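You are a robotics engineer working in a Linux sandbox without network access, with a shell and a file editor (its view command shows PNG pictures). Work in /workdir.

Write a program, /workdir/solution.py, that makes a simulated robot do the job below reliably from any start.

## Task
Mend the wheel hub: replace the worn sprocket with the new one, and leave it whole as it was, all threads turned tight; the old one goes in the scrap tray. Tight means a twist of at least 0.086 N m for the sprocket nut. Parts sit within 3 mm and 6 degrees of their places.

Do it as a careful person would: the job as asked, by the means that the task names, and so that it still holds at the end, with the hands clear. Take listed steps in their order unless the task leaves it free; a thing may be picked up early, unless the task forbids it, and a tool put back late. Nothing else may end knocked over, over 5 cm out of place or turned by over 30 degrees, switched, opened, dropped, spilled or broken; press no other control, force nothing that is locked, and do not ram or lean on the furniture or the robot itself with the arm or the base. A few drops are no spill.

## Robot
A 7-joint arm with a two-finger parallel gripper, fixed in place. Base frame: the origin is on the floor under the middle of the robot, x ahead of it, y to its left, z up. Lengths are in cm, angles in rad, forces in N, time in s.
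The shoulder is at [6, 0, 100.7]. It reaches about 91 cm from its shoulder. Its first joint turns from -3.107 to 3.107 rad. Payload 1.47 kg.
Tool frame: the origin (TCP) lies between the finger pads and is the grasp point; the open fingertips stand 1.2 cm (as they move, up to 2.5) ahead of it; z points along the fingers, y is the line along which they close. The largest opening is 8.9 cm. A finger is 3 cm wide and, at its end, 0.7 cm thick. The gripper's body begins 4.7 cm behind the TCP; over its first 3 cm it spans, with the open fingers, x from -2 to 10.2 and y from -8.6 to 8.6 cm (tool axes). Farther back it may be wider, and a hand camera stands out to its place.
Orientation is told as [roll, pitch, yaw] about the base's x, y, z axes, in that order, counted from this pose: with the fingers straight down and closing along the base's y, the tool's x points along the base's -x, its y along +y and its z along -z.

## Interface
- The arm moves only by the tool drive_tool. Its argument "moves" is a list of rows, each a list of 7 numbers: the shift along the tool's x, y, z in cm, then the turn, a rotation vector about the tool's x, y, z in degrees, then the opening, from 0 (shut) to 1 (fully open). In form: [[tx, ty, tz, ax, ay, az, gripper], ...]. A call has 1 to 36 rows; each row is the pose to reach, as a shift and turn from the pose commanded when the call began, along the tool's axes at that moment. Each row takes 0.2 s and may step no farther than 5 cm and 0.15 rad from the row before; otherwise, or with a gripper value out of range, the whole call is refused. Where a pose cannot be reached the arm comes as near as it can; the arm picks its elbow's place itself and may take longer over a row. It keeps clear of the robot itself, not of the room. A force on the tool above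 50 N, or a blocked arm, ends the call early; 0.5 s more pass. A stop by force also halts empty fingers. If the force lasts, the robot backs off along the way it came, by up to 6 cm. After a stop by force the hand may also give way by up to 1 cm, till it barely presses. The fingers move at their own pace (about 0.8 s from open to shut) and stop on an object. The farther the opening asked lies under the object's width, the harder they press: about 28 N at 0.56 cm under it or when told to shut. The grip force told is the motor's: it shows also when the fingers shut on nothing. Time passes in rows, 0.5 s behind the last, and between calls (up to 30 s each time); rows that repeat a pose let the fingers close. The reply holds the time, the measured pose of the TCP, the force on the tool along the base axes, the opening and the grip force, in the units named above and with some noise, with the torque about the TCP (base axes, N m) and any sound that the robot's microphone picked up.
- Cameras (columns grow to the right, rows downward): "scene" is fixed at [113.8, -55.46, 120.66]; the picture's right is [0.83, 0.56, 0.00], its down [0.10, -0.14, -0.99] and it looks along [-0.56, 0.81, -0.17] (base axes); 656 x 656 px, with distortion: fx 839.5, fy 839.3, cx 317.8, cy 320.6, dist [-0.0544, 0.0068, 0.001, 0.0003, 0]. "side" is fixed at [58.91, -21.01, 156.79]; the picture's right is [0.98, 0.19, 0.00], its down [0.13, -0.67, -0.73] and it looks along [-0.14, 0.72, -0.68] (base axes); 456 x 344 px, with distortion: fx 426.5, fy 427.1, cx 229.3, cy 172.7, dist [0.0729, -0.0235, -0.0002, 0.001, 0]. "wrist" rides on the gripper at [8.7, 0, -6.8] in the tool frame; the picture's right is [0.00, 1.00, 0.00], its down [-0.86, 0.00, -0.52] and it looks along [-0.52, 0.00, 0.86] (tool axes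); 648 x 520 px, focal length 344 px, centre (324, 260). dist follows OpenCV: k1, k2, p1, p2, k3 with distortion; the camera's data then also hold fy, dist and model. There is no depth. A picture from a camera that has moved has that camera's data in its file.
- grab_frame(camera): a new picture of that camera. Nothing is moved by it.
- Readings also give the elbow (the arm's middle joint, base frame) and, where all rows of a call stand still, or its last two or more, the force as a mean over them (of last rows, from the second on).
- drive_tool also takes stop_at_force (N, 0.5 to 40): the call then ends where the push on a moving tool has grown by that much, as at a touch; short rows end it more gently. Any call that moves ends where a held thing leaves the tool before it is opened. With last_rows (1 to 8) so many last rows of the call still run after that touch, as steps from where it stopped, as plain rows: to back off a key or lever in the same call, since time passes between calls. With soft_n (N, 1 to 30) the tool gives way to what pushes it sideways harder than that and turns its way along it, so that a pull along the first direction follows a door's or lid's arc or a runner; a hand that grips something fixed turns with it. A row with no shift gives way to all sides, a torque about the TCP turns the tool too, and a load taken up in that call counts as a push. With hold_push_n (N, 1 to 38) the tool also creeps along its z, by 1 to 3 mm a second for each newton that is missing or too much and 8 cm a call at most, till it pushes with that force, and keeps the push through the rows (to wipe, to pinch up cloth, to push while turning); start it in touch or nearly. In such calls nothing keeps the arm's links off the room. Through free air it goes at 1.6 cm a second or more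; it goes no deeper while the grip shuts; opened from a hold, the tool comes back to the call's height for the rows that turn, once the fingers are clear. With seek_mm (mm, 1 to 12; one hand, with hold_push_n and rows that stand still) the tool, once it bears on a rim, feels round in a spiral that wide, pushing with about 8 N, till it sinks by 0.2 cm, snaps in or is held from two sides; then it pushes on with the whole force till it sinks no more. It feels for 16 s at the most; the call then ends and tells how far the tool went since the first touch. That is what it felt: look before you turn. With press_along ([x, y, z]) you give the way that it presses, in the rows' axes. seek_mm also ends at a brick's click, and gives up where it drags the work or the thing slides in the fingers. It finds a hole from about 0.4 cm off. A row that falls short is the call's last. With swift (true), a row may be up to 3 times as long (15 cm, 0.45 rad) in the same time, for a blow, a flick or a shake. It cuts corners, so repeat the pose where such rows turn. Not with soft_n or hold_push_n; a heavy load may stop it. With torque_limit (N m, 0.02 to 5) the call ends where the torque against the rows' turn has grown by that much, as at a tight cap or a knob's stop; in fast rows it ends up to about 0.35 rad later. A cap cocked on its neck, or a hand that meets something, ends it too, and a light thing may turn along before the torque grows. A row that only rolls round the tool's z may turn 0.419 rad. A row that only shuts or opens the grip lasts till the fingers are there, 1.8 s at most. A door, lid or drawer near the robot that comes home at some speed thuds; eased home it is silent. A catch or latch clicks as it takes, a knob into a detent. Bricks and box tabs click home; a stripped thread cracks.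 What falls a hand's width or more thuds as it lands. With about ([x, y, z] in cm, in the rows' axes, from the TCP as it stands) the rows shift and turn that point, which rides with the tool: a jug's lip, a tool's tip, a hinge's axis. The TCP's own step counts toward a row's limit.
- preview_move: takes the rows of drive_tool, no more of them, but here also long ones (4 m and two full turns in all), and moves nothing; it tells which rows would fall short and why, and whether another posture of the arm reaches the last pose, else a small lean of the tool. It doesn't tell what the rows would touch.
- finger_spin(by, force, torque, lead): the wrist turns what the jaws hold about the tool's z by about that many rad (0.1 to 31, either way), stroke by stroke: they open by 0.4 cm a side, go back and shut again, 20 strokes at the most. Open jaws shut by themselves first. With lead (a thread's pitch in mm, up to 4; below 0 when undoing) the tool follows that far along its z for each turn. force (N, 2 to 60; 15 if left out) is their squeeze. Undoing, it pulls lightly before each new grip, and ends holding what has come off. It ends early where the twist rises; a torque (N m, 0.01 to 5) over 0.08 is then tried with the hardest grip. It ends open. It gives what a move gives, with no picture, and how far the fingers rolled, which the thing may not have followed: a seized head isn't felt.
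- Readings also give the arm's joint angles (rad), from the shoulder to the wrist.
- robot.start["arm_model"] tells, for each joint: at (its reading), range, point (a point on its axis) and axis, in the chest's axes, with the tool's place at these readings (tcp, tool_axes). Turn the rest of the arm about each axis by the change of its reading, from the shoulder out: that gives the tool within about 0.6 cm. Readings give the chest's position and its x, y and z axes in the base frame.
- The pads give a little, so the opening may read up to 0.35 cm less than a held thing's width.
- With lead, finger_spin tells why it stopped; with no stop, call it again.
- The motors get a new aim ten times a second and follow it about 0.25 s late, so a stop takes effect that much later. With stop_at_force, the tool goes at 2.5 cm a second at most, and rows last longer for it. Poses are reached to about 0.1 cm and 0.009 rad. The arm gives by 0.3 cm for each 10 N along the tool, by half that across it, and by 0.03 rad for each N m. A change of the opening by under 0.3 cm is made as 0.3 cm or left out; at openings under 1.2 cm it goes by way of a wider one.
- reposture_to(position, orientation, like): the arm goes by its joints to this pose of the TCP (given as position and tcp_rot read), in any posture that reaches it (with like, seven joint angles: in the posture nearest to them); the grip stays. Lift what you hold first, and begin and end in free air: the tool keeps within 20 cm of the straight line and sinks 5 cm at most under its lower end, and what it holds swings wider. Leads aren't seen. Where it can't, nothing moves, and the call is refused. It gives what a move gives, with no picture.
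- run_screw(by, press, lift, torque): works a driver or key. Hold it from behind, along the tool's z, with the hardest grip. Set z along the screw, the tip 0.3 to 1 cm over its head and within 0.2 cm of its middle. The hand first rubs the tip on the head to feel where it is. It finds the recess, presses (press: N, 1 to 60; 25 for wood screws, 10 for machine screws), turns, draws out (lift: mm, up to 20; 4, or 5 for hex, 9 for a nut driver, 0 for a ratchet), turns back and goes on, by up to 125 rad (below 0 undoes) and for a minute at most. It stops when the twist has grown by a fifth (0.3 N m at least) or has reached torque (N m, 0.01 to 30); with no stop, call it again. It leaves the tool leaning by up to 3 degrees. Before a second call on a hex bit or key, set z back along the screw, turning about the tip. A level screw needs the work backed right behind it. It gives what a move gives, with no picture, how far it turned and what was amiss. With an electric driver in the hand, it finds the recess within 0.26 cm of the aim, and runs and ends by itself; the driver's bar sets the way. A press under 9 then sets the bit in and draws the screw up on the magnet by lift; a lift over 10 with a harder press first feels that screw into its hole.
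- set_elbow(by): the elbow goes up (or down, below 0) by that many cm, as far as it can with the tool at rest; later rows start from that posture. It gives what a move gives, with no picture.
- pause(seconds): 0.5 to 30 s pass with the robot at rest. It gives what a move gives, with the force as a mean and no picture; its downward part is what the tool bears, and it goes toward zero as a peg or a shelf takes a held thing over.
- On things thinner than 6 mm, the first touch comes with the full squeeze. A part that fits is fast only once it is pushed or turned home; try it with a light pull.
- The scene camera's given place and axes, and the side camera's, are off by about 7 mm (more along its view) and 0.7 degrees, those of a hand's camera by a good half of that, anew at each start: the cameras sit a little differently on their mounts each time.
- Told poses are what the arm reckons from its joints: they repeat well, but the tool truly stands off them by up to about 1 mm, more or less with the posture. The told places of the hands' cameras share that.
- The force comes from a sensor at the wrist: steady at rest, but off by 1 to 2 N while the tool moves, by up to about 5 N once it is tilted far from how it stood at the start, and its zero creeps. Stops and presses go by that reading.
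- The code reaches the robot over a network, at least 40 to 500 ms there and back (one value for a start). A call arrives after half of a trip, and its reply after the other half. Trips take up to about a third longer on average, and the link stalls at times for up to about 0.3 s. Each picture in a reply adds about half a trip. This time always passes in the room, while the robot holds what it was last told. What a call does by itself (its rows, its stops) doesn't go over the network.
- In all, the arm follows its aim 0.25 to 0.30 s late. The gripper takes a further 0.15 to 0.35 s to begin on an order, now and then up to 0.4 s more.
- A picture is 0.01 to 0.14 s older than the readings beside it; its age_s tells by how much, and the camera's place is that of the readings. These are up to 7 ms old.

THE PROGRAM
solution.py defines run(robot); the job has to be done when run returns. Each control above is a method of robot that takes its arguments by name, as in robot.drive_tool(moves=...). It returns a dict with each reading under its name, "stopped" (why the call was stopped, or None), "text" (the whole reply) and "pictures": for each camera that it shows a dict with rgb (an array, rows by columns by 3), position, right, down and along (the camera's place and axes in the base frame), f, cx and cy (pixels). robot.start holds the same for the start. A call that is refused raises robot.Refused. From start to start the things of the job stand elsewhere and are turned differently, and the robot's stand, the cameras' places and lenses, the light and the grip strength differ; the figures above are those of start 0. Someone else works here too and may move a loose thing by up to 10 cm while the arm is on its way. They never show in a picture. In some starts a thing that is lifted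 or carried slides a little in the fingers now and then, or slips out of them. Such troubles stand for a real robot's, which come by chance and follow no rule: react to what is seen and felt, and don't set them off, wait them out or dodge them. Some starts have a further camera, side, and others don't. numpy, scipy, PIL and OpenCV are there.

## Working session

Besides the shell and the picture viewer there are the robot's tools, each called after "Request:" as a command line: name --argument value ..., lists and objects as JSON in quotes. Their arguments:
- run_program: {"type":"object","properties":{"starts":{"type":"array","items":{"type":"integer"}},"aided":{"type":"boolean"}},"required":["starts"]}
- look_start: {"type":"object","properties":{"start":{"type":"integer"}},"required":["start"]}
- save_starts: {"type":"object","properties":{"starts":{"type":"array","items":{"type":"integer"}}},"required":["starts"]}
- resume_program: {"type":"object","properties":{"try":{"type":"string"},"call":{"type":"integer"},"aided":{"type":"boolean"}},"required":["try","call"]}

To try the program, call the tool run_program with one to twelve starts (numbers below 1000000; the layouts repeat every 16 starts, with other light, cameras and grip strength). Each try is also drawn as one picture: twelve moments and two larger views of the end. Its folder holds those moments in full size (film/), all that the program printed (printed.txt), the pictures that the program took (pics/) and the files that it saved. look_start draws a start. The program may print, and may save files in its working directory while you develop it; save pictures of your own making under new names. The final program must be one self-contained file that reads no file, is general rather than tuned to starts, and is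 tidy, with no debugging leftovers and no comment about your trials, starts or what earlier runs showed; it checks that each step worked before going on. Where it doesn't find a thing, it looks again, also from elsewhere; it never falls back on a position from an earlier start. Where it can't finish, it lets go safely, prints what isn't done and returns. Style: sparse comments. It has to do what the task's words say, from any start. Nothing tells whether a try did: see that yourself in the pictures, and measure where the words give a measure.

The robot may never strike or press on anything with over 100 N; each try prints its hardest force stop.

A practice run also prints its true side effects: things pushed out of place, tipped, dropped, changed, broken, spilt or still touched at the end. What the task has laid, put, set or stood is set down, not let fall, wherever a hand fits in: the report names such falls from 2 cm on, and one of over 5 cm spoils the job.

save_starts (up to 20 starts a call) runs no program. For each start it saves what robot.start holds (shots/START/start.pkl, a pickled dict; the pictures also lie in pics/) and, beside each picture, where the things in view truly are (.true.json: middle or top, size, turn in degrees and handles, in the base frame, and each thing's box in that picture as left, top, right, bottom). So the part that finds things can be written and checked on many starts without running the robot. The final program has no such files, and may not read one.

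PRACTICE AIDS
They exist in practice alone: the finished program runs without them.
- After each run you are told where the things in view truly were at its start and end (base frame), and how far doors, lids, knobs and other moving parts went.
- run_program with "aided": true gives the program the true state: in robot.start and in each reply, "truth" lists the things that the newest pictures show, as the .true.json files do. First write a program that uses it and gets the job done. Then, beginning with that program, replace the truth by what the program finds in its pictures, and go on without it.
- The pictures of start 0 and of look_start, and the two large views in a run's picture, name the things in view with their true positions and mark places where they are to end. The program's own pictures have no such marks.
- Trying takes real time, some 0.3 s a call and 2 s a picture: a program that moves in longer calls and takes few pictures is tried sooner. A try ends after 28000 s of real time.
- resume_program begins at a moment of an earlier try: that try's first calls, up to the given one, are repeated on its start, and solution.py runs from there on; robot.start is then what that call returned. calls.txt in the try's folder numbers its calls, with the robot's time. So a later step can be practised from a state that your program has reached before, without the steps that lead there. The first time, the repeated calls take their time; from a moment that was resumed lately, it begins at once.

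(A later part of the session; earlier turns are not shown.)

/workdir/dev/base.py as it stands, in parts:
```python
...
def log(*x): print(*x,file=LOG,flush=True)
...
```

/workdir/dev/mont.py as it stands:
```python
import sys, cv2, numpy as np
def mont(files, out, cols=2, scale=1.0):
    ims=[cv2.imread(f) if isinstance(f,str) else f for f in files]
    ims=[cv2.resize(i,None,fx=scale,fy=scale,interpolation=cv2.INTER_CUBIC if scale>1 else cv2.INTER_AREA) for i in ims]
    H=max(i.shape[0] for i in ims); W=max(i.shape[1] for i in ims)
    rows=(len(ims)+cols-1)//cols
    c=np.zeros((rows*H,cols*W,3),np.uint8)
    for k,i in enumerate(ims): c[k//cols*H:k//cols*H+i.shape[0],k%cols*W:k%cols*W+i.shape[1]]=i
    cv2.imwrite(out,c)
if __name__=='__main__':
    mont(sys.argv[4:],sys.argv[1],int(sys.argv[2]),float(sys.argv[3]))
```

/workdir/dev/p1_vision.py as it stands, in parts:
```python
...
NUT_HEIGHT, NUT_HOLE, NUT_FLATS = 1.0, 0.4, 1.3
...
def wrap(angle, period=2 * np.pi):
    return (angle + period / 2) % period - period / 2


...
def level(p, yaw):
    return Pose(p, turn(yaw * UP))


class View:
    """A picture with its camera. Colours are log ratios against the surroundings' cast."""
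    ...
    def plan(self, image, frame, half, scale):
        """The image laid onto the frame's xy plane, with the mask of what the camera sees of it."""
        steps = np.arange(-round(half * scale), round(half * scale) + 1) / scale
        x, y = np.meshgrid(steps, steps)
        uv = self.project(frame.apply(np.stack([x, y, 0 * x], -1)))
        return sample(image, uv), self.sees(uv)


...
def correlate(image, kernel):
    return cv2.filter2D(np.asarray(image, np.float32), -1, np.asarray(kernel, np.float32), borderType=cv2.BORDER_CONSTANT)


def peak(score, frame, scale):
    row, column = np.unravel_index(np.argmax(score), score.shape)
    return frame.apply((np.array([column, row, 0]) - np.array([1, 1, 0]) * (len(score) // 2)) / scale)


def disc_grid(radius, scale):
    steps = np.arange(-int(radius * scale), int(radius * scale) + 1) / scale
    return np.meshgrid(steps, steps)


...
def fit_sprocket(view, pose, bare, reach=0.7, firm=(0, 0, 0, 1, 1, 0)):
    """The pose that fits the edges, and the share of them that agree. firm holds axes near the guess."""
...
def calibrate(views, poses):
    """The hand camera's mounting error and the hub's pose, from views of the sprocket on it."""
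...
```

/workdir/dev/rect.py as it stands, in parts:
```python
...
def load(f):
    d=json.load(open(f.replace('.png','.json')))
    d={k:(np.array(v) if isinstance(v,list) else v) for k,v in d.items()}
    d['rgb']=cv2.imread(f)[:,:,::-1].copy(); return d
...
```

```bash
cd /workdir; cat > dev/p2_nuts.py <<'EOF'


def nut_kernels(scale):
    """Edge templates for a nut's top face: the dark hole, and the hexagon at six turns."""
    x, y = disc_grid(1.0, scale)
    spot = x + 1j * y
    hole = np.exp(-((np.abs(spot) - NUT_HOLE) / 0.05) ** 2)
    hexagons = []
    for yaw in np.arange(6) * np.pi / 18:
        normal = np.exp(1j * (np.angle(spot) - wrap(np.angle(spot) - yaw, np.pi / 3)))
        flat = np.exp(-(((spot / normal).real - NUT_FLATS / 2) / 0.05) ** 2)
        hexagons.append(flat / flat.sum() * normal ** 2)
    return hole / hole.sum() * np.exp(1j * np.angle(spot)), hexagons


def match_nuts(view, frame, half, scale=24.0, least=0.25):
    """Nuts whose top faces lie in the frame's plane, as (score, middle, direction of a flat), best first."""
    grey, seen = view.plan(np.log(view.rgb.mean(2) + 12), frame, half + 1, scale)
    grey = cv2.GaussianBlur(grey, (0, 0), 0.8)
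    slope = cv2.Sobel(grey, -1, 1, 0) + 1j * cv2.Sobel(grey, -1, 0, 1)
    strength = seen * np.abs(slope) ** 2 / (np.abs(slope) ** 2 + 0.3 ** 2)
    direction = np.exp(1j * np.angle(slope))

    def agree(field, kernel):
        return correlate(field.real, kernel.real) + correlate(field.imag, kernel.imag)

    hole, hexagons = nut_kernels(scale)
    ring = np.maximum(agree(strength * direction, hole), 0)
    flats = np.array([agree(strength * direction ** 2, kernel) for kernel in hexagons])
    score = np.sqrt(ring * np.maximum(flats.max(0), 0))
    border = int(scale)
    score[:border] = score[-border:] = score[:, :border] = score[:, -border:] = 0
    nuts = []
    while score.max() > least and len(nuts) < 12:
        row, column = np.unravel_index(np.argmax(score), score.shape)
        patch = np.maximum(score[row - 2:row + 3, column - 2:column + 3] - 0.7 * score.max(), 0)
        shift = np.array([patch.sum(0) @ np.arange(-2, 3), patch.sum(1) @ np.arange(-2, 3), 0]) / patch.sum() / scale
        yaw = np.angle(flats[:, row, column] @ np.exp(1j * np.arange(6) * np.pi / 3)) / 6
        nuts.append((float(score.max()), peak(score, frame, scale) + frame.R @ shift, frame.yaw + yaw))
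        cv2.circle(score, (int(column), int(row)), int(1.2 * scale), 0, -1)
    return nuts
EOF
cat > dev/t_nut.py <<'EOF'
import sys,glob,pickle,time; sys.path.insert(0,'dev')
exec(open('dev/p1_vision.py').read()+open('dev/p2_nuts.py').read())
from mont import mont
np.set_printoptions(precision=2,suppress=True,linewidth=160)
ims=[]
def test(l,mount,half=8):
    v=View(l[2]['pictures']['wrist'],mount)
    T=[t for t in l[2]['truth'] if t['name']=='sprocket nut']
    if not T: return
    t=min(T,key=lambda t:np.linalg.norm(np.array(t['centre'])-l[-1]['position']))
    fr=level(np.array(t['centre'])+[0,0,.5],0)
    r=match_nuts(v,fr,half,least=0.12)
    print(np.array(l[-1]['position'])-t['centre'],t['yaw'],[(round(s,2),(p-fr.p)[:2].round(2).tolist(),round(np.degrees(y))) for s,p,y in r[:5]])
    im=v.plan(v.rgb,fr,1.5,50)[0][::-1,:,::-1].clip(0,255).astype(np.uint8); ims.append(im)
L=pickle.load(open(glob.glob('runs/008_*/log.pkl')[0],'rb'))
L2=pickle.load(open(glob.glob('runs/002_*/log.pkl')[0],'rb'))
L7=pickle.load(open(glob.glob('runs/007_*/log.pkl')[0],'rb'))
vs=[];ps=[];cast=View(L2[0][2]['pictures']['wrist']).cast
for l in L2[:3]+L[:1]:
    v=View(l[2]['pictures']['wrist'],cast=cast); p,s=fit_sprocket(v,level([47,-15.5,89.8],0),False); vs.append(v); ps.append(p)
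m,h,r=calibrate(vs,ps); print(m,h.p,r)
for l in L7[3:]: test(l,m)
for l in (L[0],L[6]): test(l,m)
mont(ims,'pics/a.png',10,1.2)
EOF
python3 dev/t_nut.py
```

```text
[ 0.24 -0.5   0.43 -0.    0.    0.01] [ 46.84 -15.66  89.73] 0.2609982531050631
[ 0.02 -0.02  2.4 ] -59.0 [(0.79, [0.02, 5.65], -1), (0.77, [-5.72, 5.69], -1), (0.62, [-0.08, -0.12], 27), (0.36, [-4.28, 5.67], -23), (0.33, [4.81, 4.64], -29)]
[ 0.03 -0.03  2.39] -43.0 [(0.75, [-0.1, -0.17], -28), (0.73, [-0.01, 5.64], -2), (0.7, [-5.75, 5.68], -1), (0.51, [-5.83, -0.07], -2), (0.38, [-4.41, 5.8], -4)]
[ 0.1  -0.13  2.19] 40.0 [(0.53, [-3.7, 3.92], -2), (0.51, [-0.12, -0.13], 13), (0.35, [0.82, -4.23], 12), (0.34, [-5.72, 3.29], 26), (0.33, [-5.68, 5.92], 17)]
[-0.04 -0.09  2.24] -60.0 [(0.79, [-0.05, -0.12], 27), (0.35, [-2.05, -5.78], -1), (0.29, [-6.25, 1.55], -9), (0.25, [-2.9, -4.93], 30), (0.25, [0.5, 1.74], -13)]
[-0.11 -0.07  5.24] -60.0 [(0.69, [-0.07, -0.18], 29), (0.28, [0.47, 0.99], 6), (0.26, [0.93, -7.82], 28), (0.24, [-6.12, 4.98], 29), (0.16, [2.33, 7.52], -28)]
[ -2.04 -13.55   5.73] -90.0 [(0.33, [1.96, -3.05], -7), (0.29, [0.5, -6.21], -14), (0.23, [-6.23, -3.82], 27), (0.19, [3.53, -6.76], -2), (0.18, [2.52, -5.48], -25)]
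[ 0.   -0.14  2.19] -21.0 [(0.63, [-3.85, -0.02], -9), (0.52, [-0.24, -0.15], 8), (0.36, [-5.88, -1.33], -29), (0.34, [0.79, -4.36], 12), (0.34, [-5.82, 3.14], -24)]
[-0.02 -0.1   2.21] -121.0 [(0.8, [-0.08, -0.18], 27), (0.33, [-2.09, -5.82], -4), (0.28, [-6.0, 1.33], 3), (0.25, [-2.96, -4.99], 30), (0.24, [-6.19, -0.03], 28)]
[ 0.   -0.12  5.24] -121.0 [(0.72, [-3.96, -0.11], 29), (0.71, [-0.07, -0.21], 27), (0.29, [0.5, 0.95], 5), (0.29, [-3.04, 1.09], 3), (0.28, [1.03, -7.87], 29)]
[  1.87 -13.67   5.67] -90.0 [(0.3, [2.37, -6.19], -22), (0.29, [3.05, -3.14], 13), (0.26, [6.86, -4.69], 24), (0.22, [5.32, -5.08], 10), (0.21, [4.41, -2.85], 24)]
[0.01 0.04 2.38] -11.0 [(0.54, [-0.11, -0.16], 20), (0.39, [-2.24, -1.07], 28), (0.39, [-5.64, 0.15], 18), (0.36, [0.26, 3.34], 3), (0.33, [-4.4, 3.55], 21)]
[ 0.06 -0.09  2.41] -120.0 [(0.75, [-0.07, -0.18], 27), (0.33, [-2.16, -5.98], -6), (0.27, [-6.46, 1.48], -19), (0.25, [1.85, -1.01], -10), (0.25, [-3.05, -5.16], -27)]
[ 0.07 -0.14  5.46] -120.0 [(0.77, [-0.05, -0.22], 30), (0.75, [-3.97, -0.17], 28), (0.71, [-7.83, -0.07], 28), (0.33, [-3.08, 1.37], 2), (0.27, [1.1, -7.93], 12)]
[ 0.12 -0.06 15.44] -120.0 [(0.81, [-0.06, -0.3], 30), (0.74, [-3.99, -0.25], 28), (0.7, [-7.87, -0.15], -30), (0.28, [-3.53, 0.85], 3), (0.27, [-7.25, 1.02], 5)]
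[ 0.04 -0.09  2.29] -20.0 [(0.58, [-0.21, -0.15], 9), (0.52, [0.28, 3.92], -5), (0.33, [0.92, -4.44], 12), (0.29, [3.38, -3.81], 1), (0.29, [0.41, -5.53], -13)]
[-0.02 -0.12  2.34] -120.0 [(0.76, [-0.09, -0.17], 27), (0.34, [-2.26, -5.97], 0), (0.3, [-6.15, 1.36], 0), (0.25, [0.63, 1.74], -20), (0.24, [-5.92, -6.84], 2)]
[-0.14 -0.08  5.38] -120.0 [(0.79, [-0.13, -0.2], 29), (0.7, [-4.28, -0.15], 28), (0.38, [-7.99, -0.08], 8), (0.32, [-3.26, 1.67], 22), (0.29, [0.45, 1.3], 1)]
[-0.1  -0.16 15.46] -120.0 [(0.79, [-0.1, -0.26], 29), (0.74, [-4.23, -0.2], 29), (0.42, [-8.0, -0.16], -1), (0.3, [-7.53, 0.98], 0), (0.29, [0.2, 1.1], -8)]
[ 0.99 16.4  17.  ] -121.0 [(0.92, [7.75, -0.35], 29), (0.9, [3.59, -0.31], 30), (0.87, [-0.33, -0.28], 29), (0.84, [-4.22, -0.18], 30), (0.27, [3.75, 2.08], 2)]
[ 1.06 16.34 18.01] -121.0 [(0.93, [7.79, -0.29], 29), (0.9, [3.64, -0.25], -30), (0.85, [-0.28, -0.23], 29), (0.85, [-4.16, -0.14], 30), (0.26, [3.75, 2.16], 0)]
```

View /workdir/pics/a.png

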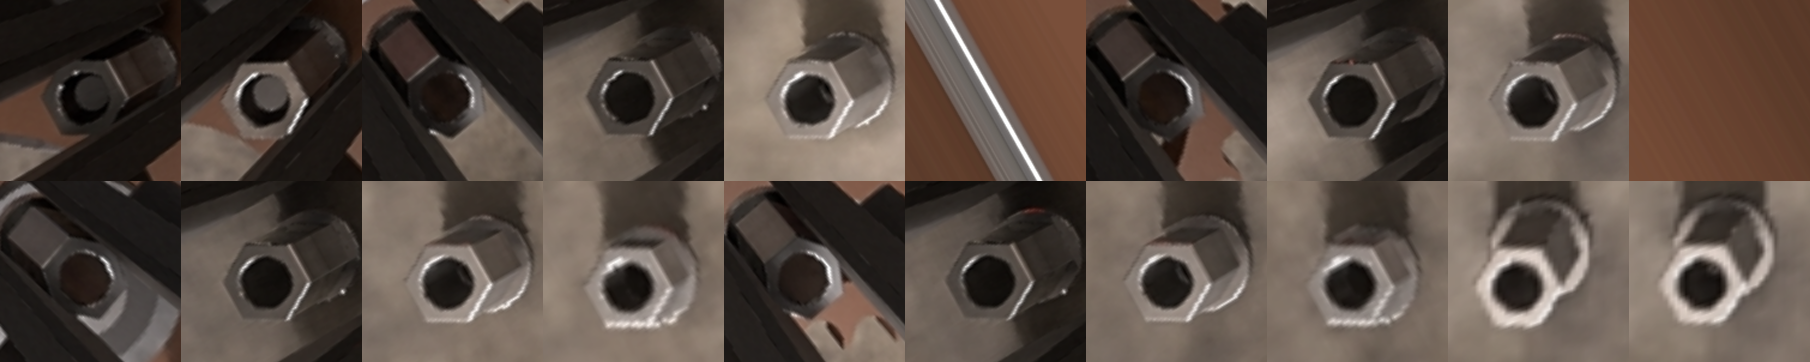

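```bash
cd /workdir; ls; ls dev runs; cat dev/base.py; cat dev/p1_vision.py; cat dev/p2_nuts.py
```

```text
dev
pics
runs
shots
solution.py
start0
dev:
base.py
mont.py
p1_vision.py
p2_nuts.py
rect.py
shots.py
t_cal.py
t_nut.py
t_shape.py

runs:
002_start14
003_start14
004_start14
005_start14
006_start16
006_start17
006_start19
006_start20
006_start24
006_start31
007_start14
008_start14
011_start14
import numpy as np, cv2, pickle, time
from scipy.spatial.transform import Rotation as Rot
R0 = np.diag([-1.0, 1.0, -1.0])
def rot_of(rpy): return Rot.from_euler('xyz', rpy).as_matrix() @ R0
def down(yaw, pitch=0.0): return Rot.from_euler('z', yaw).as_matrix() @ Rot.from_euler('y', pitch).as_matrix() @ R0
class Arm:
    def __init__(s, robot):
        s.r = robot; s.last = robot.start; s.grip = min(1.0, robot.start['grip_width']/8.87); s.log=[]
    def take(s, rep, tag=''):
        s.last = rep
        print(tag, '|', rep['text'].replace('\n', '; '), '| pics', list(rep.get('pictures') or []))
        return rep
    @property
    def p(s): return np.array(s.last['position'], float)
    @property
    def R(s): return rot_of(s.last['tcp_rot'])
    def go(s, p, R=None, grip=None, step=4.0, hold=1, tag='go', **kw):
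        if grip is not None: s.grip = grip
        R = s.R if R is None else R
        d = s.R.T @ (np.array(p, float) - s.p)
        w = Rot.from_matrix(s.R.T @ R).as_rotvec()
        n = int(max(1, np.ceil(np.linalg.norm(d)/step), np.ceil(np.linalg.norm(w)/0.14)))
        rows = [[*(d*k/n), *np.degrees(w*k/n), s.grip] for k in range(1, n+1)]
        rows += [rows[-1]]*hold
        return s.take(s.r.drive_tool(moves=[[float(x) for x in r] for r in rows], **kw), tag)
    def snap(s, cam='wrist', tag=''):
        rep = s.r.grab_frame(camera=cam)
        s.log.append((tag, cam, rep, s.last if 'position' not in rep else None))
        return rep
def things(rep, name):
    return [t for t in rep['truth'] if t['name']==name and 'centre' in t]
def rpy_of(R): return [float(x) for x in Rot.from_matrix(R @ R0.T).as_euler('xyz')]
def wrap(a): return (a+np.pi)%(2*np.pi)-np.pi
def repost(a, p, yaw):
    az=np.arctan2(p[1],p[0]-6)
    rep=a.r.reposture_to(position=[float(x) for x in p], orientation=rpy_of(down(yaw)), like=[float(az),0.2,0,1.5,0,1.4,float(wrap(az-yaw-np.pi))])
    return a.take(rep,'repost')
def short(rep):
    keep=[l for l in rep['text'].split('\n') if not l.startswith(('chest','elbow'))]
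    return '; '.join(keep)
def _take(s, rep, tag=''):
    s.last=rep; print(tag,'|',short(rep),'| STOP' if rep['stopped'] else '',rep['stopped'] or ''); return rep
Arm.take=_take
LOG=open('log.txt','w')
def log(*x): print(*x,file=LOG,flush=True)
def _take(s, rep, tag=''):
    s.last=rep
    log(f"{tag:10s} t={rep['clock']} p={rep['position']} r={rep['tcp_rot']} F={rep.get('mean force',rep['ft_force'])} T={rep['wrist_torque']} w={rep['grip_width']} g={rep['grasp_force']} j7={rep['joint angles'][6]}",{k:v for k,v in rep.items() if k not in ('clock','position','tcp_rot','ft_force','mean force','wrist_torque','grip_width','grasp_force','joint angles','elbow','chest position','chest axes','text','truth','pictures','stopped') and not k.startswith('joints allow')}, (rep['stopped'] or '')[:150]); return rep
Arm.take=_take
def info(a,name,tag=''):
    rep=a.snap(tag=tag); a.log[-1]+=(a.last,); t=things(rep,name)
    t=min(t,key=lambda t:np.linalg.norm(np.array(t['centre'])-a.p)) if t else None; log('   ',t and (t['name'],t['centre'],t['yaw'],t['tilt'])); return t
def fine(a,p,R,tol=0.04):
    for k in range(4):
        if k and np.linalg.norm((a.p-p)[:2])<tol: break
        a.go(p,R,tag='fine')
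"""Replace the worn sprocket on a wheel hub: nuts off, sprockets swapped, nuts on and tight."""
import cv2
import numpy as np
from scipy.optimize import least_squares, minimize
from scipy.spatial.transform import Rotation

# Part sizes in cm. A sprocket's frame lies in the middle of its top face, its windows on the axes.
THICK, BORE, HOLE, STUD_CIRCLE, ROOT, TIP = 0.6, 2.88, 0.43, 4.1, 7.0, 7.9
HUB_HEIGHT = 9.8
NUT_HEIGHT, NUT_HOLE, NUT_FLATS = 1.0, 0.4, 1.3
TRAY_SIZE, TRAY_RIM, TRAY_FLOOR = 20.0, 3.0, 0.4
UP = np.array([0.0, 0.0, 1.0])


def turn(vector):
    return Rotation.from_rotvec(vector).as_matrix()


def wrap(angle, period=2 * np.pi):
    return (angle + period / 2) % period - period / 2


def heading(angle):
    return np.stack([np.cos(angle), np.sin(angle), np.zeros_like(angle)], -1)


def ramp(x, low, high):
    return np.clip((x - low) / (high - low), 0, 1)


class Pose:
    def __init__(self, p, R):
        self.p, self.R = np.array(p, float), np.array(R, float)

    def __mul__(self, other):
        return Pose(self.apply(other.p), self.R @ other.R)

    def apply(self, points):
        return np.asarray(points) @ self.R.T + self.p

    def inverse(self):
        return Pose(-self.p @ self.R, self.R.T)

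    def nudged(self, step):
        return self * Pose(step[:3], turn(step[3:6]))

    @property
    def yaw(self):
        return np.arctan2(self.R[1, 0], self.R[0, 0])

    @property
    def tilt(self):
        return np.arccos(min(1.0, abs(self.R[2, 2])))


def level(p, yaw):
    return Pose(p, turn(yaw * UP))


class View:
    """A picture with its camera. Colours are log ratios against the surroundings' cast."""

    def __init__(self, picture, mount=np.zeros(6), cast=None):
        axes = np.array([picture[k] for k in ("right", "down", "along")], float).T
        self.told = Pose(picture["position"], Rotation.from_matrix(axes).as_matrix())
        self.camera = self.told.nudged(mount)
        self.focal = np.array([picture["f"], picture.get("fy", picture["f"])])
        self.centre = np.array([picture["cx"], picture["cy"]]) - 0.5
        self.dist = picture.get("dist", np.zeros(5))
        self.rgb = np.asarray(picture["rgb"], np.float32)
        logs = np.log(cv2.GaussianBlur(self.rgb, (0, 0), 0.7) + 8)
        chroma = logs[..., :2] - logs[..., 1:]
        self.cast = np.median(chroma.reshape(-1, 2), 0) if cast is None else cast
        self.chroma = chroma - self.cast

    def project(self, points, camera=None):
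        q = (camera or self.camera).inverse().apply(points)
        depth = np.maximum(q[..., 2], 1e-3)
        x, y = np.clip(q[..., 0] / depth, -2, 2), np.clip(q[..., 1] / depth, -2, 2)
        k1, k2, p1, p2, k3 = self.dist
        r = np.minimum(x * x + y * y, 1.0)
        gain = 1 + r * (k1 + r * (k2 + r * k3))
        bent = [x * gain + 2 * p1 * x * y + p2 * (r + 2 * x * x), y * gain + p1 * (r + 2 * y * y) + 2 * p2 * x * y]
        return np.stack(bent, -1) * self.focal + self.centre

    def sees(self, uv, margin=0):
        return np.all((uv >= margin) & (uv <= np.array(self.rgb.shape[1::-1]) - 1 - margin), -1)

    def paint(self, name):
        u, w = self.chroma[..., 0], self.chroma[..., 1]
        if name == "worn":
            return ramp(u, 0.07, 0.15) * ramp(u, 0.6, 0.45) * ramp(w - u, 0.12, 0.02) * ramp(w, -0.06, 0.02)
        if name == "new":
            return ramp(w, 0.14, 0.26) * ramp(w - u, 0.06, 0.16)
        if name == "red":
            return ramp(u - w, 0.35, 0.5)
        return ramp(-u - w, 0.25, 0.45)

    def plan(self, image, frame, half, scale):
        """The image laid onto the frame's xy plane, with the mask of what the camera sees of it."""
        steps = np.arange(-round(half * scale), round(half * scale) + 1) / scale
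        x, y = np.meshgrid(steps, steps)
        uv = self.project(frame.apply(np.stack([x, y, 0 * x], -1)))
        return sample(image, uv), self.sees(uv)


def sample(image, uv):
    uv = uv.astype(np.float32)
    return cv2.remap(np.asarray(image, np.float32), uv[..., 0], uv[..., 1], cv2.INTER_LINEAR, borderMode=cv2.BORDER_REPLICATE)


def correlate(image, kernel):
    return cv2.filter2D(np.asarray(image, np.float32), -1, np.asarray(kernel, np.float32), borderType=cv2.BORDER_CONSTANT)


def peak(score, frame, scale):
    row, column = np.unravel_index(np.argmax(score), score.shape)
    return frame.apply((np.array([column, row, 0]) - np.array([1, 1, 0]) * (len(score) // 2)) / scale)


def disc_grid(radius, scale):
    steps = np.arange(-int(radius * scale), int(radius * scale) + 1) / scale
    return np.meshgrid(steps, steps)


WINDOW = [5.29, 1.0, 0.08, 2.68, 0.1, 0.1, 0.19]


def window_outline(t):
    c = WINDOW
    radial = c[0] + c[1] * np.cos(t) - c[2] * np.cos(2 * t) + c[4] * np.cos(3 * t)
    return np.stack([radial, c[3] * np.sin(t) + c[5] * np.sin(2 * t) + c[6] * np.sin(3 * t), 0 * t], -1)


def sprocket_edges(bare):
    """Points on the rims of the openings, with normals that point into them."""
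    t = (np.arange(32) + 0.5) * np.pi / 16
    rim = window_outline(t)
    inward = np.cross(UP, window_outline(t + 1e-3) - rim)
    inward /= np.linalg.norm(inward, axis=1, keepdims=True)
    points, normals = [], []
    for k in range(4):
        quarter = turn(k * np.pi / 2 * UP)
        points.append(rim @ quarter.T)
        normals.append(inward @ quarter.T)
    if bare:
        ring = heading(np.arange(48) * np.pi / 24)
        points.append(BORE * ring)
        normals.append(-ring)
    return np.vstack(points), np.vstack(normals)


def match_sprocket(view, name, frame, half, scale=3.0, turns=12):
    """Best score and pose of a sprocket that lies in the frame's plane."""
    paint, seen = view.plan(cv2.GaussianBlur(view.paint(name), (0, 0), 1.0), frame, half, scale)
    paint = paint * seen
    x, y = disc_grid(10, scale)
    radius, best = np.hypot(x, y), (-1.0, None)
    for yaw in np.arange(turns) * np.pi / 2 / turns:
        off = wrap(np.arctan2(y, x) - yaw, np.pi / 2)
        window = ((radius * np.cos(off) - 5.2) / 1.05) ** 2 + (radius * np.sin(off) / 2.4) ** 2 < 1
        solid = (radius > BORE) & (radius < ROOT) & ~window
        around = (radius > TIP + 0.2) & (radius < 10)
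        kernel = solid / solid.sum() - sum(m / m.sum() for m in (window, radius < BORE - 0.3, around)) / 3
        score = correlate(paint, kernel)
        if score.max() > best[0]:
            best = (float(score.max()), Pose(peak(score, frame, scale), frame.R @ turn(yaw * UP)))
    return best


def trace_edges(view, pose, bare, reach):
    """Model points on the sprocket's silhouette, and where the picture has them along their normals."""
    points, normals = sprocket_edges(bare)
    eye = pose.inverse().apply(view.camera.p)
    wall_shows = np.sum(normals * (eye - points), 1) > 0
    points = points - THICK * np.outer(wall_shows, UP)
    uv = view.project(pose.apply(points))
    tangent = view.project(pose.apply(points + 0.01 * np.cross(UP, normals))) - uv
    across = tangent[:, ::-1] * [1, -1] / np.linalg.norm(tangent, axis=1, keepdims=True)
    outward = view.project(pose.apply(points + 0.01 * normals)) - uv
    across *= np.sign(np.sum(across * outward, 1))[:, None]
    pixels = max(2.5, reach * view.focal[0] / np.linalg.norm(eye))
    steps = np.arange(-int(2 * pixels) - 8, int(2 * pixels) + 9) / 2
    lines = uv[:, None] + steps[:, None] * across[:, None]
    chroma = sample(view.chroma, lines)
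    own = np.median(sample(view.chroma, view.project(pose.apply(solid_spots()))[None])[0], 0)
    unlike = np.minimum(np.linalg.norm(chroma - own, axis=2) / np.linalg.norm(own), 1.0)
    rise = np.zeros_like(unlike)
    rise[:, 4:-4] = (unlike[:, 8:] + unlike[:, 6:-2] - unlike[:, 2:-6] - unlike[:, :-8]) / 2
    rise[:, np.abs(steps) > pixels] = 0
    rough = np.argmax(rise, 1)
    colours = sample(view.rgb, lines)
    slope = np.zeros_like(unlike)
    slope[:, 1:-1] = np.linalg.norm(colours[:, 2:] - colours[:, :-2], axis=2)
    near = np.abs(np.arange(len(steps)) - rough[:, None]) <= 3
    crest = np.argmax(slope * near, 1)
    weight = slope ** 2 * (np.abs(np.arange(len(steps)) - crest[:, None]) <= 2) + 1e-9
    found = uv + across * (weight @ steps / weight.sum(1))[:, None]
    good = (rise.max(1) > 0.3) & view.sees(uv, 6)
    return points[good], found[good], across[good]


def solid_spots():
    angles = np.arange(24) * np.pi / 12
    return np.vstack([6.65 * heading(angles), 5.6 * heading(np.pi / 4 + np.arange(4) * np.pi / 2)])


def edge_errors(view, pose, edges, camera=None):
    points, found, across = edges
    return np.sum((view.project(pose.apply(points), camera) - found) * across, 1)


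def fit_sprocket(view, pose, bare, reach=0.7, firm=(0, 0, 0, 1, 1, 0)):
    """The pose that fits the edges, and the share of them that agree. firm holds axes near the guess."""
    guess, step, share = pose, np.zeros(6), 0.0
    for span, softness in ((reach, 2.0), (reach * 0.6, 1.0), (0.25, 0.6), (0.12, 0.4)):
        edges = trace_edges(view, pose, bare, span)
        if len(edges[0]) < 20:
            return pose, 0.0
        step = least_squares(lambda s: np.r_[robust(edge_errors(view, guess.nudged(s), edges), softness), s * firm],
                             step, x_scale=[1, 1, 1, 0.1, 0.1, 0.1]).x
        pose = guess.nudged(step)
        share = np.sum(np.abs(edge_errors(view, pose, edges)) < 0.8) / len(sprocket_edges(bare)[0])
    return pose, share


def robust(errors, softness):
    return np.sign(errors) * softness * np.sqrt(np.log1p((errors / softness) ** 2))


def calibrate(views, poses):
    """The hand camera's mounting error and the hub's pose, from views of the sprocket on it."""
    edges = [trace_edges(view, pose, False, 0.12) for view, pose in zip(views, poses)]

    def errors(x, softness):
        hub = poses[0].nudged(x[6:])
        misses = [edge_errors(v, hub, e, v.told.nudged(x[:6])) for v, e in zip(views, edges)]
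        return np.r_[robust(np.concatenate(misses), softness), x[:3] * 3, x[3:6] * 150, hub.R[:2, 2] * 1000]

    x = np.zeros(12)
    for softness in (20.0, 2.0, 0.7):
        x = least_squares(errors, x, args=(softness,), x_scale=[1, 1, 1, 0.05, 0.05, 0.05] * 2).x
    return x[:6], poses[0].nudged(x[6:]), float(np.median(np.abs(errors(x, 100.0))))


def nut_kernels(scale):
    """Edge templates for a nut's top face: the dark hole, and the hexagon at six turns."""
    x, y = disc_grid(1.0, scale)
    spot = x + 1j * y
    hole = np.exp(-((np.abs(spot) - NUT_HOLE) / 0.05) ** 2)
    hexagons = []
    for yaw in np.arange(6) * np.pi / 18:
        normal = np.exp(1j * (np.angle(spot) - wrap(np.angle(spot) - yaw, np.pi / 3)))
        flat = np.exp(-(((spot / normal).real - NUT_FLATS / 2) / 0.05) ** 2)
        hexagons.append(flat / flat.sum() * normal ** 2)
    return hole / hole.sum() * np.exp(1j * np.angle(spot)), hexagons


def match_nuts(view, frame, half, scale=24.0, least=0.25):
    """Nuts whose top faces lie in the frame's plane, as (score, middle, direction of a flat), best first."""
    grey, seen = view.plan(np.log(view.rgb.mean(2) + 12), frame, half + 1, scale)
    grey = cv2.GaussianBlur(grey, (0, 0), 0.8)
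    slope = cv2.Sobel(grey, -1, 1, 0) + 1j * cv2.Sobel(grey, -1, 0, 1)
    strength = seen * np.abs(slope) ** 2 / (np.abs(slope) ** 2 + 0.3 ** 2)
    direction = np.exp(1j * np.angle(slope))

    def agree(field, kernel):
        return correlate(field.real, kernel.real) + correlate(field.imag, kernel.imag)

    hole, hexagons = nut_kernels(scale)
    ring = np.maximum(agree(strength * direction, hole), 0)
    flats = np.array([agree(strength * direction ** 2, kernel) for kernel in hexagons])
    score = np.sqrt(ring * np.maximum(flats.max(0), 0))
    border = int(scale)
    score[:border] = score[-border:] = score[:, :border] = score[:, -border:] = 0
    nuts = []
    while score.max() > least and len(nuts) < 12:
        row, column = np.unravel_index(np.argmax(score), score.shape)
        patch = np.maximum(score[row - 2:row + 3, column - 2:column + 3] - 0.7 * score.max(), 0)
        shift = np.array([patch.sum(0) @ np.arange(-2, 3), patch.sum(1) @ np.arange(-2, 3), 0]) / patch.sum() / scale
        yaw = np.angle(flats[:, row, column] @ np.exp(1j * np.arange(6) * np.pi / 3)) / 6
        nuts.append((float(score.max()), peak(score, frame, scale) + frame.R @ shift, frame.yaw + yaw))
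        cv2.circle(score, (int(column), int(row)), int(1.2 * scale), 0, -1)
    return nuts
```

```bash
cd /workdir; cat solution.py | tail -120; cat dev/shots.py dev/mont.py dev/rect.py; cat dev/t_cal.py; nproc; free -g
```

```text
import numpy as np, cv2, pickle, time
from scipy.spatial.transform import Rotation as Rot
R0 = np.diag([-1.0, 1.0, -1.0])
def rot_of(rpy): return Rot.from_euler('xyz', rpy).as_matrix() @ R0
def down(yaw, pitch=0.0): return Rot.from_euler('z', yaw).as_matrix() @ Rot.from_euler('y', pitch).as_matrix() @ R0
class Arm:
    def __init__(s, robot):
        s.r = robot; s.last = robot.start; s.grip = min(1.0, robot.start['grip_width']/8.87); s.log=[]
    def take(s, rep, tag=''):
        s.last = rep
        print(tag, '|', rep['text'].replace('\n', '; '), '| pics', list(rep.get('pictures') or []))
        return rep
    @property
    def p(s): return np.array(s.last['position'], float)
    @property
    def R(s): return rot_of(s.last['tcp_rot'])
    def go(s, p, R=None, grip=None, step=4.0, hold=1, tag='go', **kw):
        if grip is not None: s.grip = grip
        R = s.R if R is None else R
        d = s.R.T @ (np.array(p, float) - s.p)
        w = Rot.from_matrix(s.R.T @ R).as_rotvec()
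        n = int(max(1, np.ceil(np.linalg.norm(d)/step), np.ceil(np.linalg.norm(w)/0.14)))
        rows = [[*(d*k/n), *np.degrees(w*k/n), s.grip] for k in range(1, n+1)]
        rows += [rows[-1]]*hold
        return s.take(s.r.drive_tool(moves=[[float(x) for x in r] for r in rows], **kw), tag)
    def snap(s, cam='wrist', tag=''):
        rep = s.r.grab_frame(camera=cam)
        s.log.append((tag, cam, rep, s.last if 'position' not in rep else None))
        return rep
def things(rep, name):
    return [t for t in rep['truth'] if t['name']==name and 'centre' in t]
def rpy_of(R): return [float(x) for x in Rot.from_matrix(R @ R0.T).as_euler('xyz')]
def wrap(a): return (a+np.pi)%(2*np.pi)-np.pi
def repost(a, p, yaw):
    az=np.arctan2(p[1],p[0]-6)
    rep=a.r.reposture_to(position=[float(x) for x in p], orientation=rpy_of(down(yaw)), like=[float(az),0.2,0,1.5,0,1.4,float(wrap(az-yaw-np.pi))])
    return a.take(rep,'repost')
def short(rep):
    keep=[l for l in rep['text'].split('\n') if not l.startswith(('chest','elbow'))]
    return '; '.join(keep)
def _take(s, rep, tag=''):
    s.last=rep; print(tag,'|',short(rep),'| STOP' if rep['stopped'] else '',rep['stopped'] or ''); return rep
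Arm.take=_take
LOG=open('log.txt','w')
def log(*x): print(*x,file=LOG,flush=True)
def _take(s, rep, tag=''):
    s.last=rep
    log(f"{tag:10s} t={rep['clock']} p={rep['position']} r={rep['tcp_rot']} F={rep.get('mean force',rep['ft_force'])} T={rep['wrist_torque']} w={rep['grip_width']} g={rep['grasp_force']} j7={rep['joint angles'][6]}",{k:v for k,v in rep.items() if k not in ('clock','position','tcp_rot','ft_force','mean force','wrist_torque','grip_width','grasp_force','joint angles','elbow','chest position','chest axes','text','truth','pictures','stopped') and not k.startswith('joints allow')}, (rep['stopped'] or '')[:150]); return rep
Arm.take=_take
def info(a,name,tag=''):
    rep=a.snap(tag=tag); a.log[-1]+=(a.last,); t=things(rep,name)
    t=min(t,key=lambda t:np.linalg.norm(np.array(t['centre'])-a.p)) if t else None; log('   ',t and (t['name'],t['centre'],t['yaw'],t['tilt'])); return t
def fine(a,p,R,tol=0.04):
    for k in range(4):
        if k and np.linalg.norm((a.p-p)[:2])<tol: break
        a.go(p,R,tag='fine')
def run(robot):
    a = Arm(robot); a.last=robot.pause(seconds=0.5); a.grip=1
    hub=np.array([47,-15.5,89.5])
    Y=np.pi
    a.go(hub+[0,0,8],down(Y))
    a.go(hub+[0,0,2.5],down(Y)); fine(a,hub+[0,0,2.0],down(Y))
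    a.go(hub+[0,0,0.9],down(Y),step=0.2,stop_at_force=3,tag='touch')
    a.go(a.p,a.R,grip=0.8,hold=6,tag='grip')
    a.go(a.p+[0,0,1.8],a.R,step=0.3,hold=3,tag='lift')
    for off,dy,seek in (([0.1,0],0,0),([0.1,0],0,3),([0,0.2],0,3),([0,0],0.025,3)):
        log('wall',time.time())
        fine(a,hub+[*off,2.6],down(Y+dy))
        a.go(hub+[*off,0.5],down(Y+dy),step=0.1,stop_at_force=4,tag=f'ins{off}{dy}')
        kw=dict(seek_mm=seek) if seek else dict(soft_n=2)
        a.take(robot.drive_tool(moves=[[0,0,0,0,0,0,0.8]]*(3 if seek else 12),hold_push_n=10,**kw),'seek'); info(a,'worn sprocket')
        a.go(a.p*[1,1,0]+[0,0,92.3],a.R,step=0.3,tag='up')
    fine(a,hub+[0,0,2.6],down(Y))
    a.go(hub+[0,0,0.5],down(Y),step=0.1,stop_at_force=4,tag=f'ins')
    a.take(robot.drive_tool(moves=[[0,0,0,0,0,0,0.8]]*3,hold_push_n=10,seek_mm=3),'seek'); info(a,'worn sprocket')
    a.go(a.p,a.R,grip=1,hold=4); a.go(a.p+[0,0,6],a.R,step=1)
    n=np.array([42.06,-31.94,0]); Y=np.radians(210)
    a.go(n+[0,0,96],down(Y),grip=0.3); a.go(n+[0,0,85]); fine(a,n+[0,0,82.7],down(Y)); a.go(a.p,a.R,grip=0,hold=6,tag='grip'); info(a,'sprocket nut')
    a.go(n+[0,0,95]); s=np.array([44.1,-18.4,0]); a.go(s+[0,0,95])
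    for off,seek in (([0,0],0),([0.1,0],0),([0,0.1],0),([0.2,0],0),([0,0.2],0),([0.2,0],4),([0,0.3],4),([0,0],4)):
        log('wall',time.time())
        fine(a,s+[*off,93.9],down(Y))
        a.go(s+[*off,92.5],down(Y),step=0.1,stop_at_force=3,tag=f'nut{off}')
        kw=dict(seek_mm=seek) if seek else dict(soft_n=1)
        a.take(robot.drive_tool(moves=[[0,0,0,0,0,0,0]]*(3 if seek else 8),hold_push_n=8,**kw),'seek'); info(a,'sprocket nut')
        a.go(a.p*[1,1,0]+[0,0,94],a.R,step=0.2,stop_at_force=5,tag='up')
    pickle.dump(a.log, open('log.pkl','wb'))
import pickle,json,glob,numpy as np
def shots():
    for i in sorted(int(p.split('/')[1]) for p in glob.glob('shots/*')):
        s=pickle.load(open(f'shots/{i}/start.pkl','rb')); T={}
        for f in glob.glob(f'shots/{i}/pics/*.true.json'):
            for t in json.load(open(f))['things']:
                if 'centre' in t: T[t['name']]=t
        yield i,s,T
import sys, cv2, numpy as np
def mont(files, out, cols=2, scale=1.0):
    ims=[cv2.imread(f) if isinstance(f,str) else f for f in files]
    ims=[cv2.resize(i,None,fx=scale,fy=scale,interpolation=cv2.INTER_CUBIC if scale>1 else cv2.INTER_AREA) for i in ims]
    H=max(i.shape[0] for i in ims); W=max(i.shape[1] for i in ims)
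    rows=(len(ims)+cols-1)//cols
    c=np.zeros((rows*H,cols*W,3),np.uint8)
    for k,i in enumerate(ims): c[k//cols*H:k//cols*H+i.shape[0],k%cols*W:k%cols*W+i.shape[1]]=i
    cv2.imwrite(out,c)
if __name__=='__main__':
    mont(sys.argv[4:],sys.argv[1],int(sys.argv[2]),float(sys.argv[3]))
import numpy as np, cv2, json
def load(f):
    d=json.load(open(f.replace('.png','.json')))
    d={k:(np.array(v) if isinstance(v,list) else v) for k,v in d.items()}
    d['rgb']=cv2.imread(f)[:,:,::-1].copy(); return d
def project(pic,P):
    q=np.asarray(P,float)-pic['position']
    z=q@pic['along']; x=q@pic['right']/z; y=q@pic['down']/z
    if 'dist' in pic:
        k1,k2,p1,p2,k3=pic['dist']; r=x*x+y*y; g=1+r*(k1+r*(k2+r*k3))
        x,y=x*g+2*p1*x*y+p2*(r+2*x*x), y*g+p1*(r+2*y*y)+2*p2*x*y
    return np.stack([pic['f']*x+pic['cx'],pic.get('fy',pic['f'])*y+pic['cy']],-1)
def rect(pic,c,half,res,grid=True):
    g=np.arange(-half,half+1e-9,1/res)
    X,Y=np.meshgrid(g,-g)
    uv=project(pic,np.stack([X+c[0],Y+c[1],np.full_like(X,c[2])],-1)).astype(np.float32)
    im=cv2.remap(pic['rgb'],uv[...,0],uv[...,1],cv2.INTER_CUBIC)[:,:,::-1].copy()
    if grid:
        for k in range(-int(half),int(half)+1):
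            for l in range(-int(half),int(half)+1):
                cv2.circle(im,(int((k+half)*res),int((l+half)*res)),2 if k and l else 3,(0,255,0),-1)
    return im
import sys,glob,pickle,time; sys.path.insert(0,'dev')
import p1_vision as V
from p1_vision import *
from mont import mont
np.set_printoptions(precision=3,suppress=True,linewidth=160)
def draw(view,pose,bare):
    im=cv2.resize(view.rgb[:,:,::-1].astype(np.uint8),None,fx=2,fy=2,interpolation=cv2.INTER_CUBIC)
    e=trace_edges(view,pose,bare,0.12); er=edge_errors(view,pose,e)
    for q,r in zip(e[1],er): cv2.circle(im,tuple(int(x) for x in (q+.5)*2),2,(0,255,0) if abs(r)<.8 else (0,0,255),-1)
    return im
if __name__=='__main__':
  ims=[]; ALL=[]
  for d in sorted(glob.glob('runs/006_*')):
    L=pickle.load(open(d+'/log.pkl','rb'))
    T=[t for t in L[0][2]['truth'] if t['name']=='worn sprocket'][0]
    views=[];poses=[];cast=None;t0=time.time()
    for l in L:
        v=View(l[2]['pictures']['wrist'],cast=cast); cast=v.cast
        s,p=match_sprocket(v,'worn',level(np.array(T['centre'])+[1,2,.3],0),14)
        if poses: p=level(p.p,poses[0].yaw+wrap(p.yaw-poses[0].yaw,np.pi/2))
        p,sh=fit_sprocket(v,p,False)
        print(f'  {s:.2f} {sh:.2f}',p.p-T['centre'],round(np.degrees(p.tilt),2),round(np.degrees(wrap(p.yaw-np.radians(T['yaw']),np.pi/2)),2))
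        views.append(v);poses.append(p); ALL.append((v,p,False))
    m,h,r=calibrate(views,poses)
    print(d,'mount',m[:3],np.degrees(m[3:]),'hub',h.p-T['centre'],np.degrees(wrap(h.yaw-np.radians(T['yaw']),np.pi/2)).round(2),np.degrees(h.tilt).round(2),'res',round(r,2),round(time.time()-t0,1))
    ims.append(draw(views[2],poses[2],False)[150:850,250:1050])
  mont(ims,'pics/a.png',3,0.8)
2
               total        used        free      shared  buff/cache   available
Mem:               3           0           3           0           0           3
Swap:              0           0           0
```

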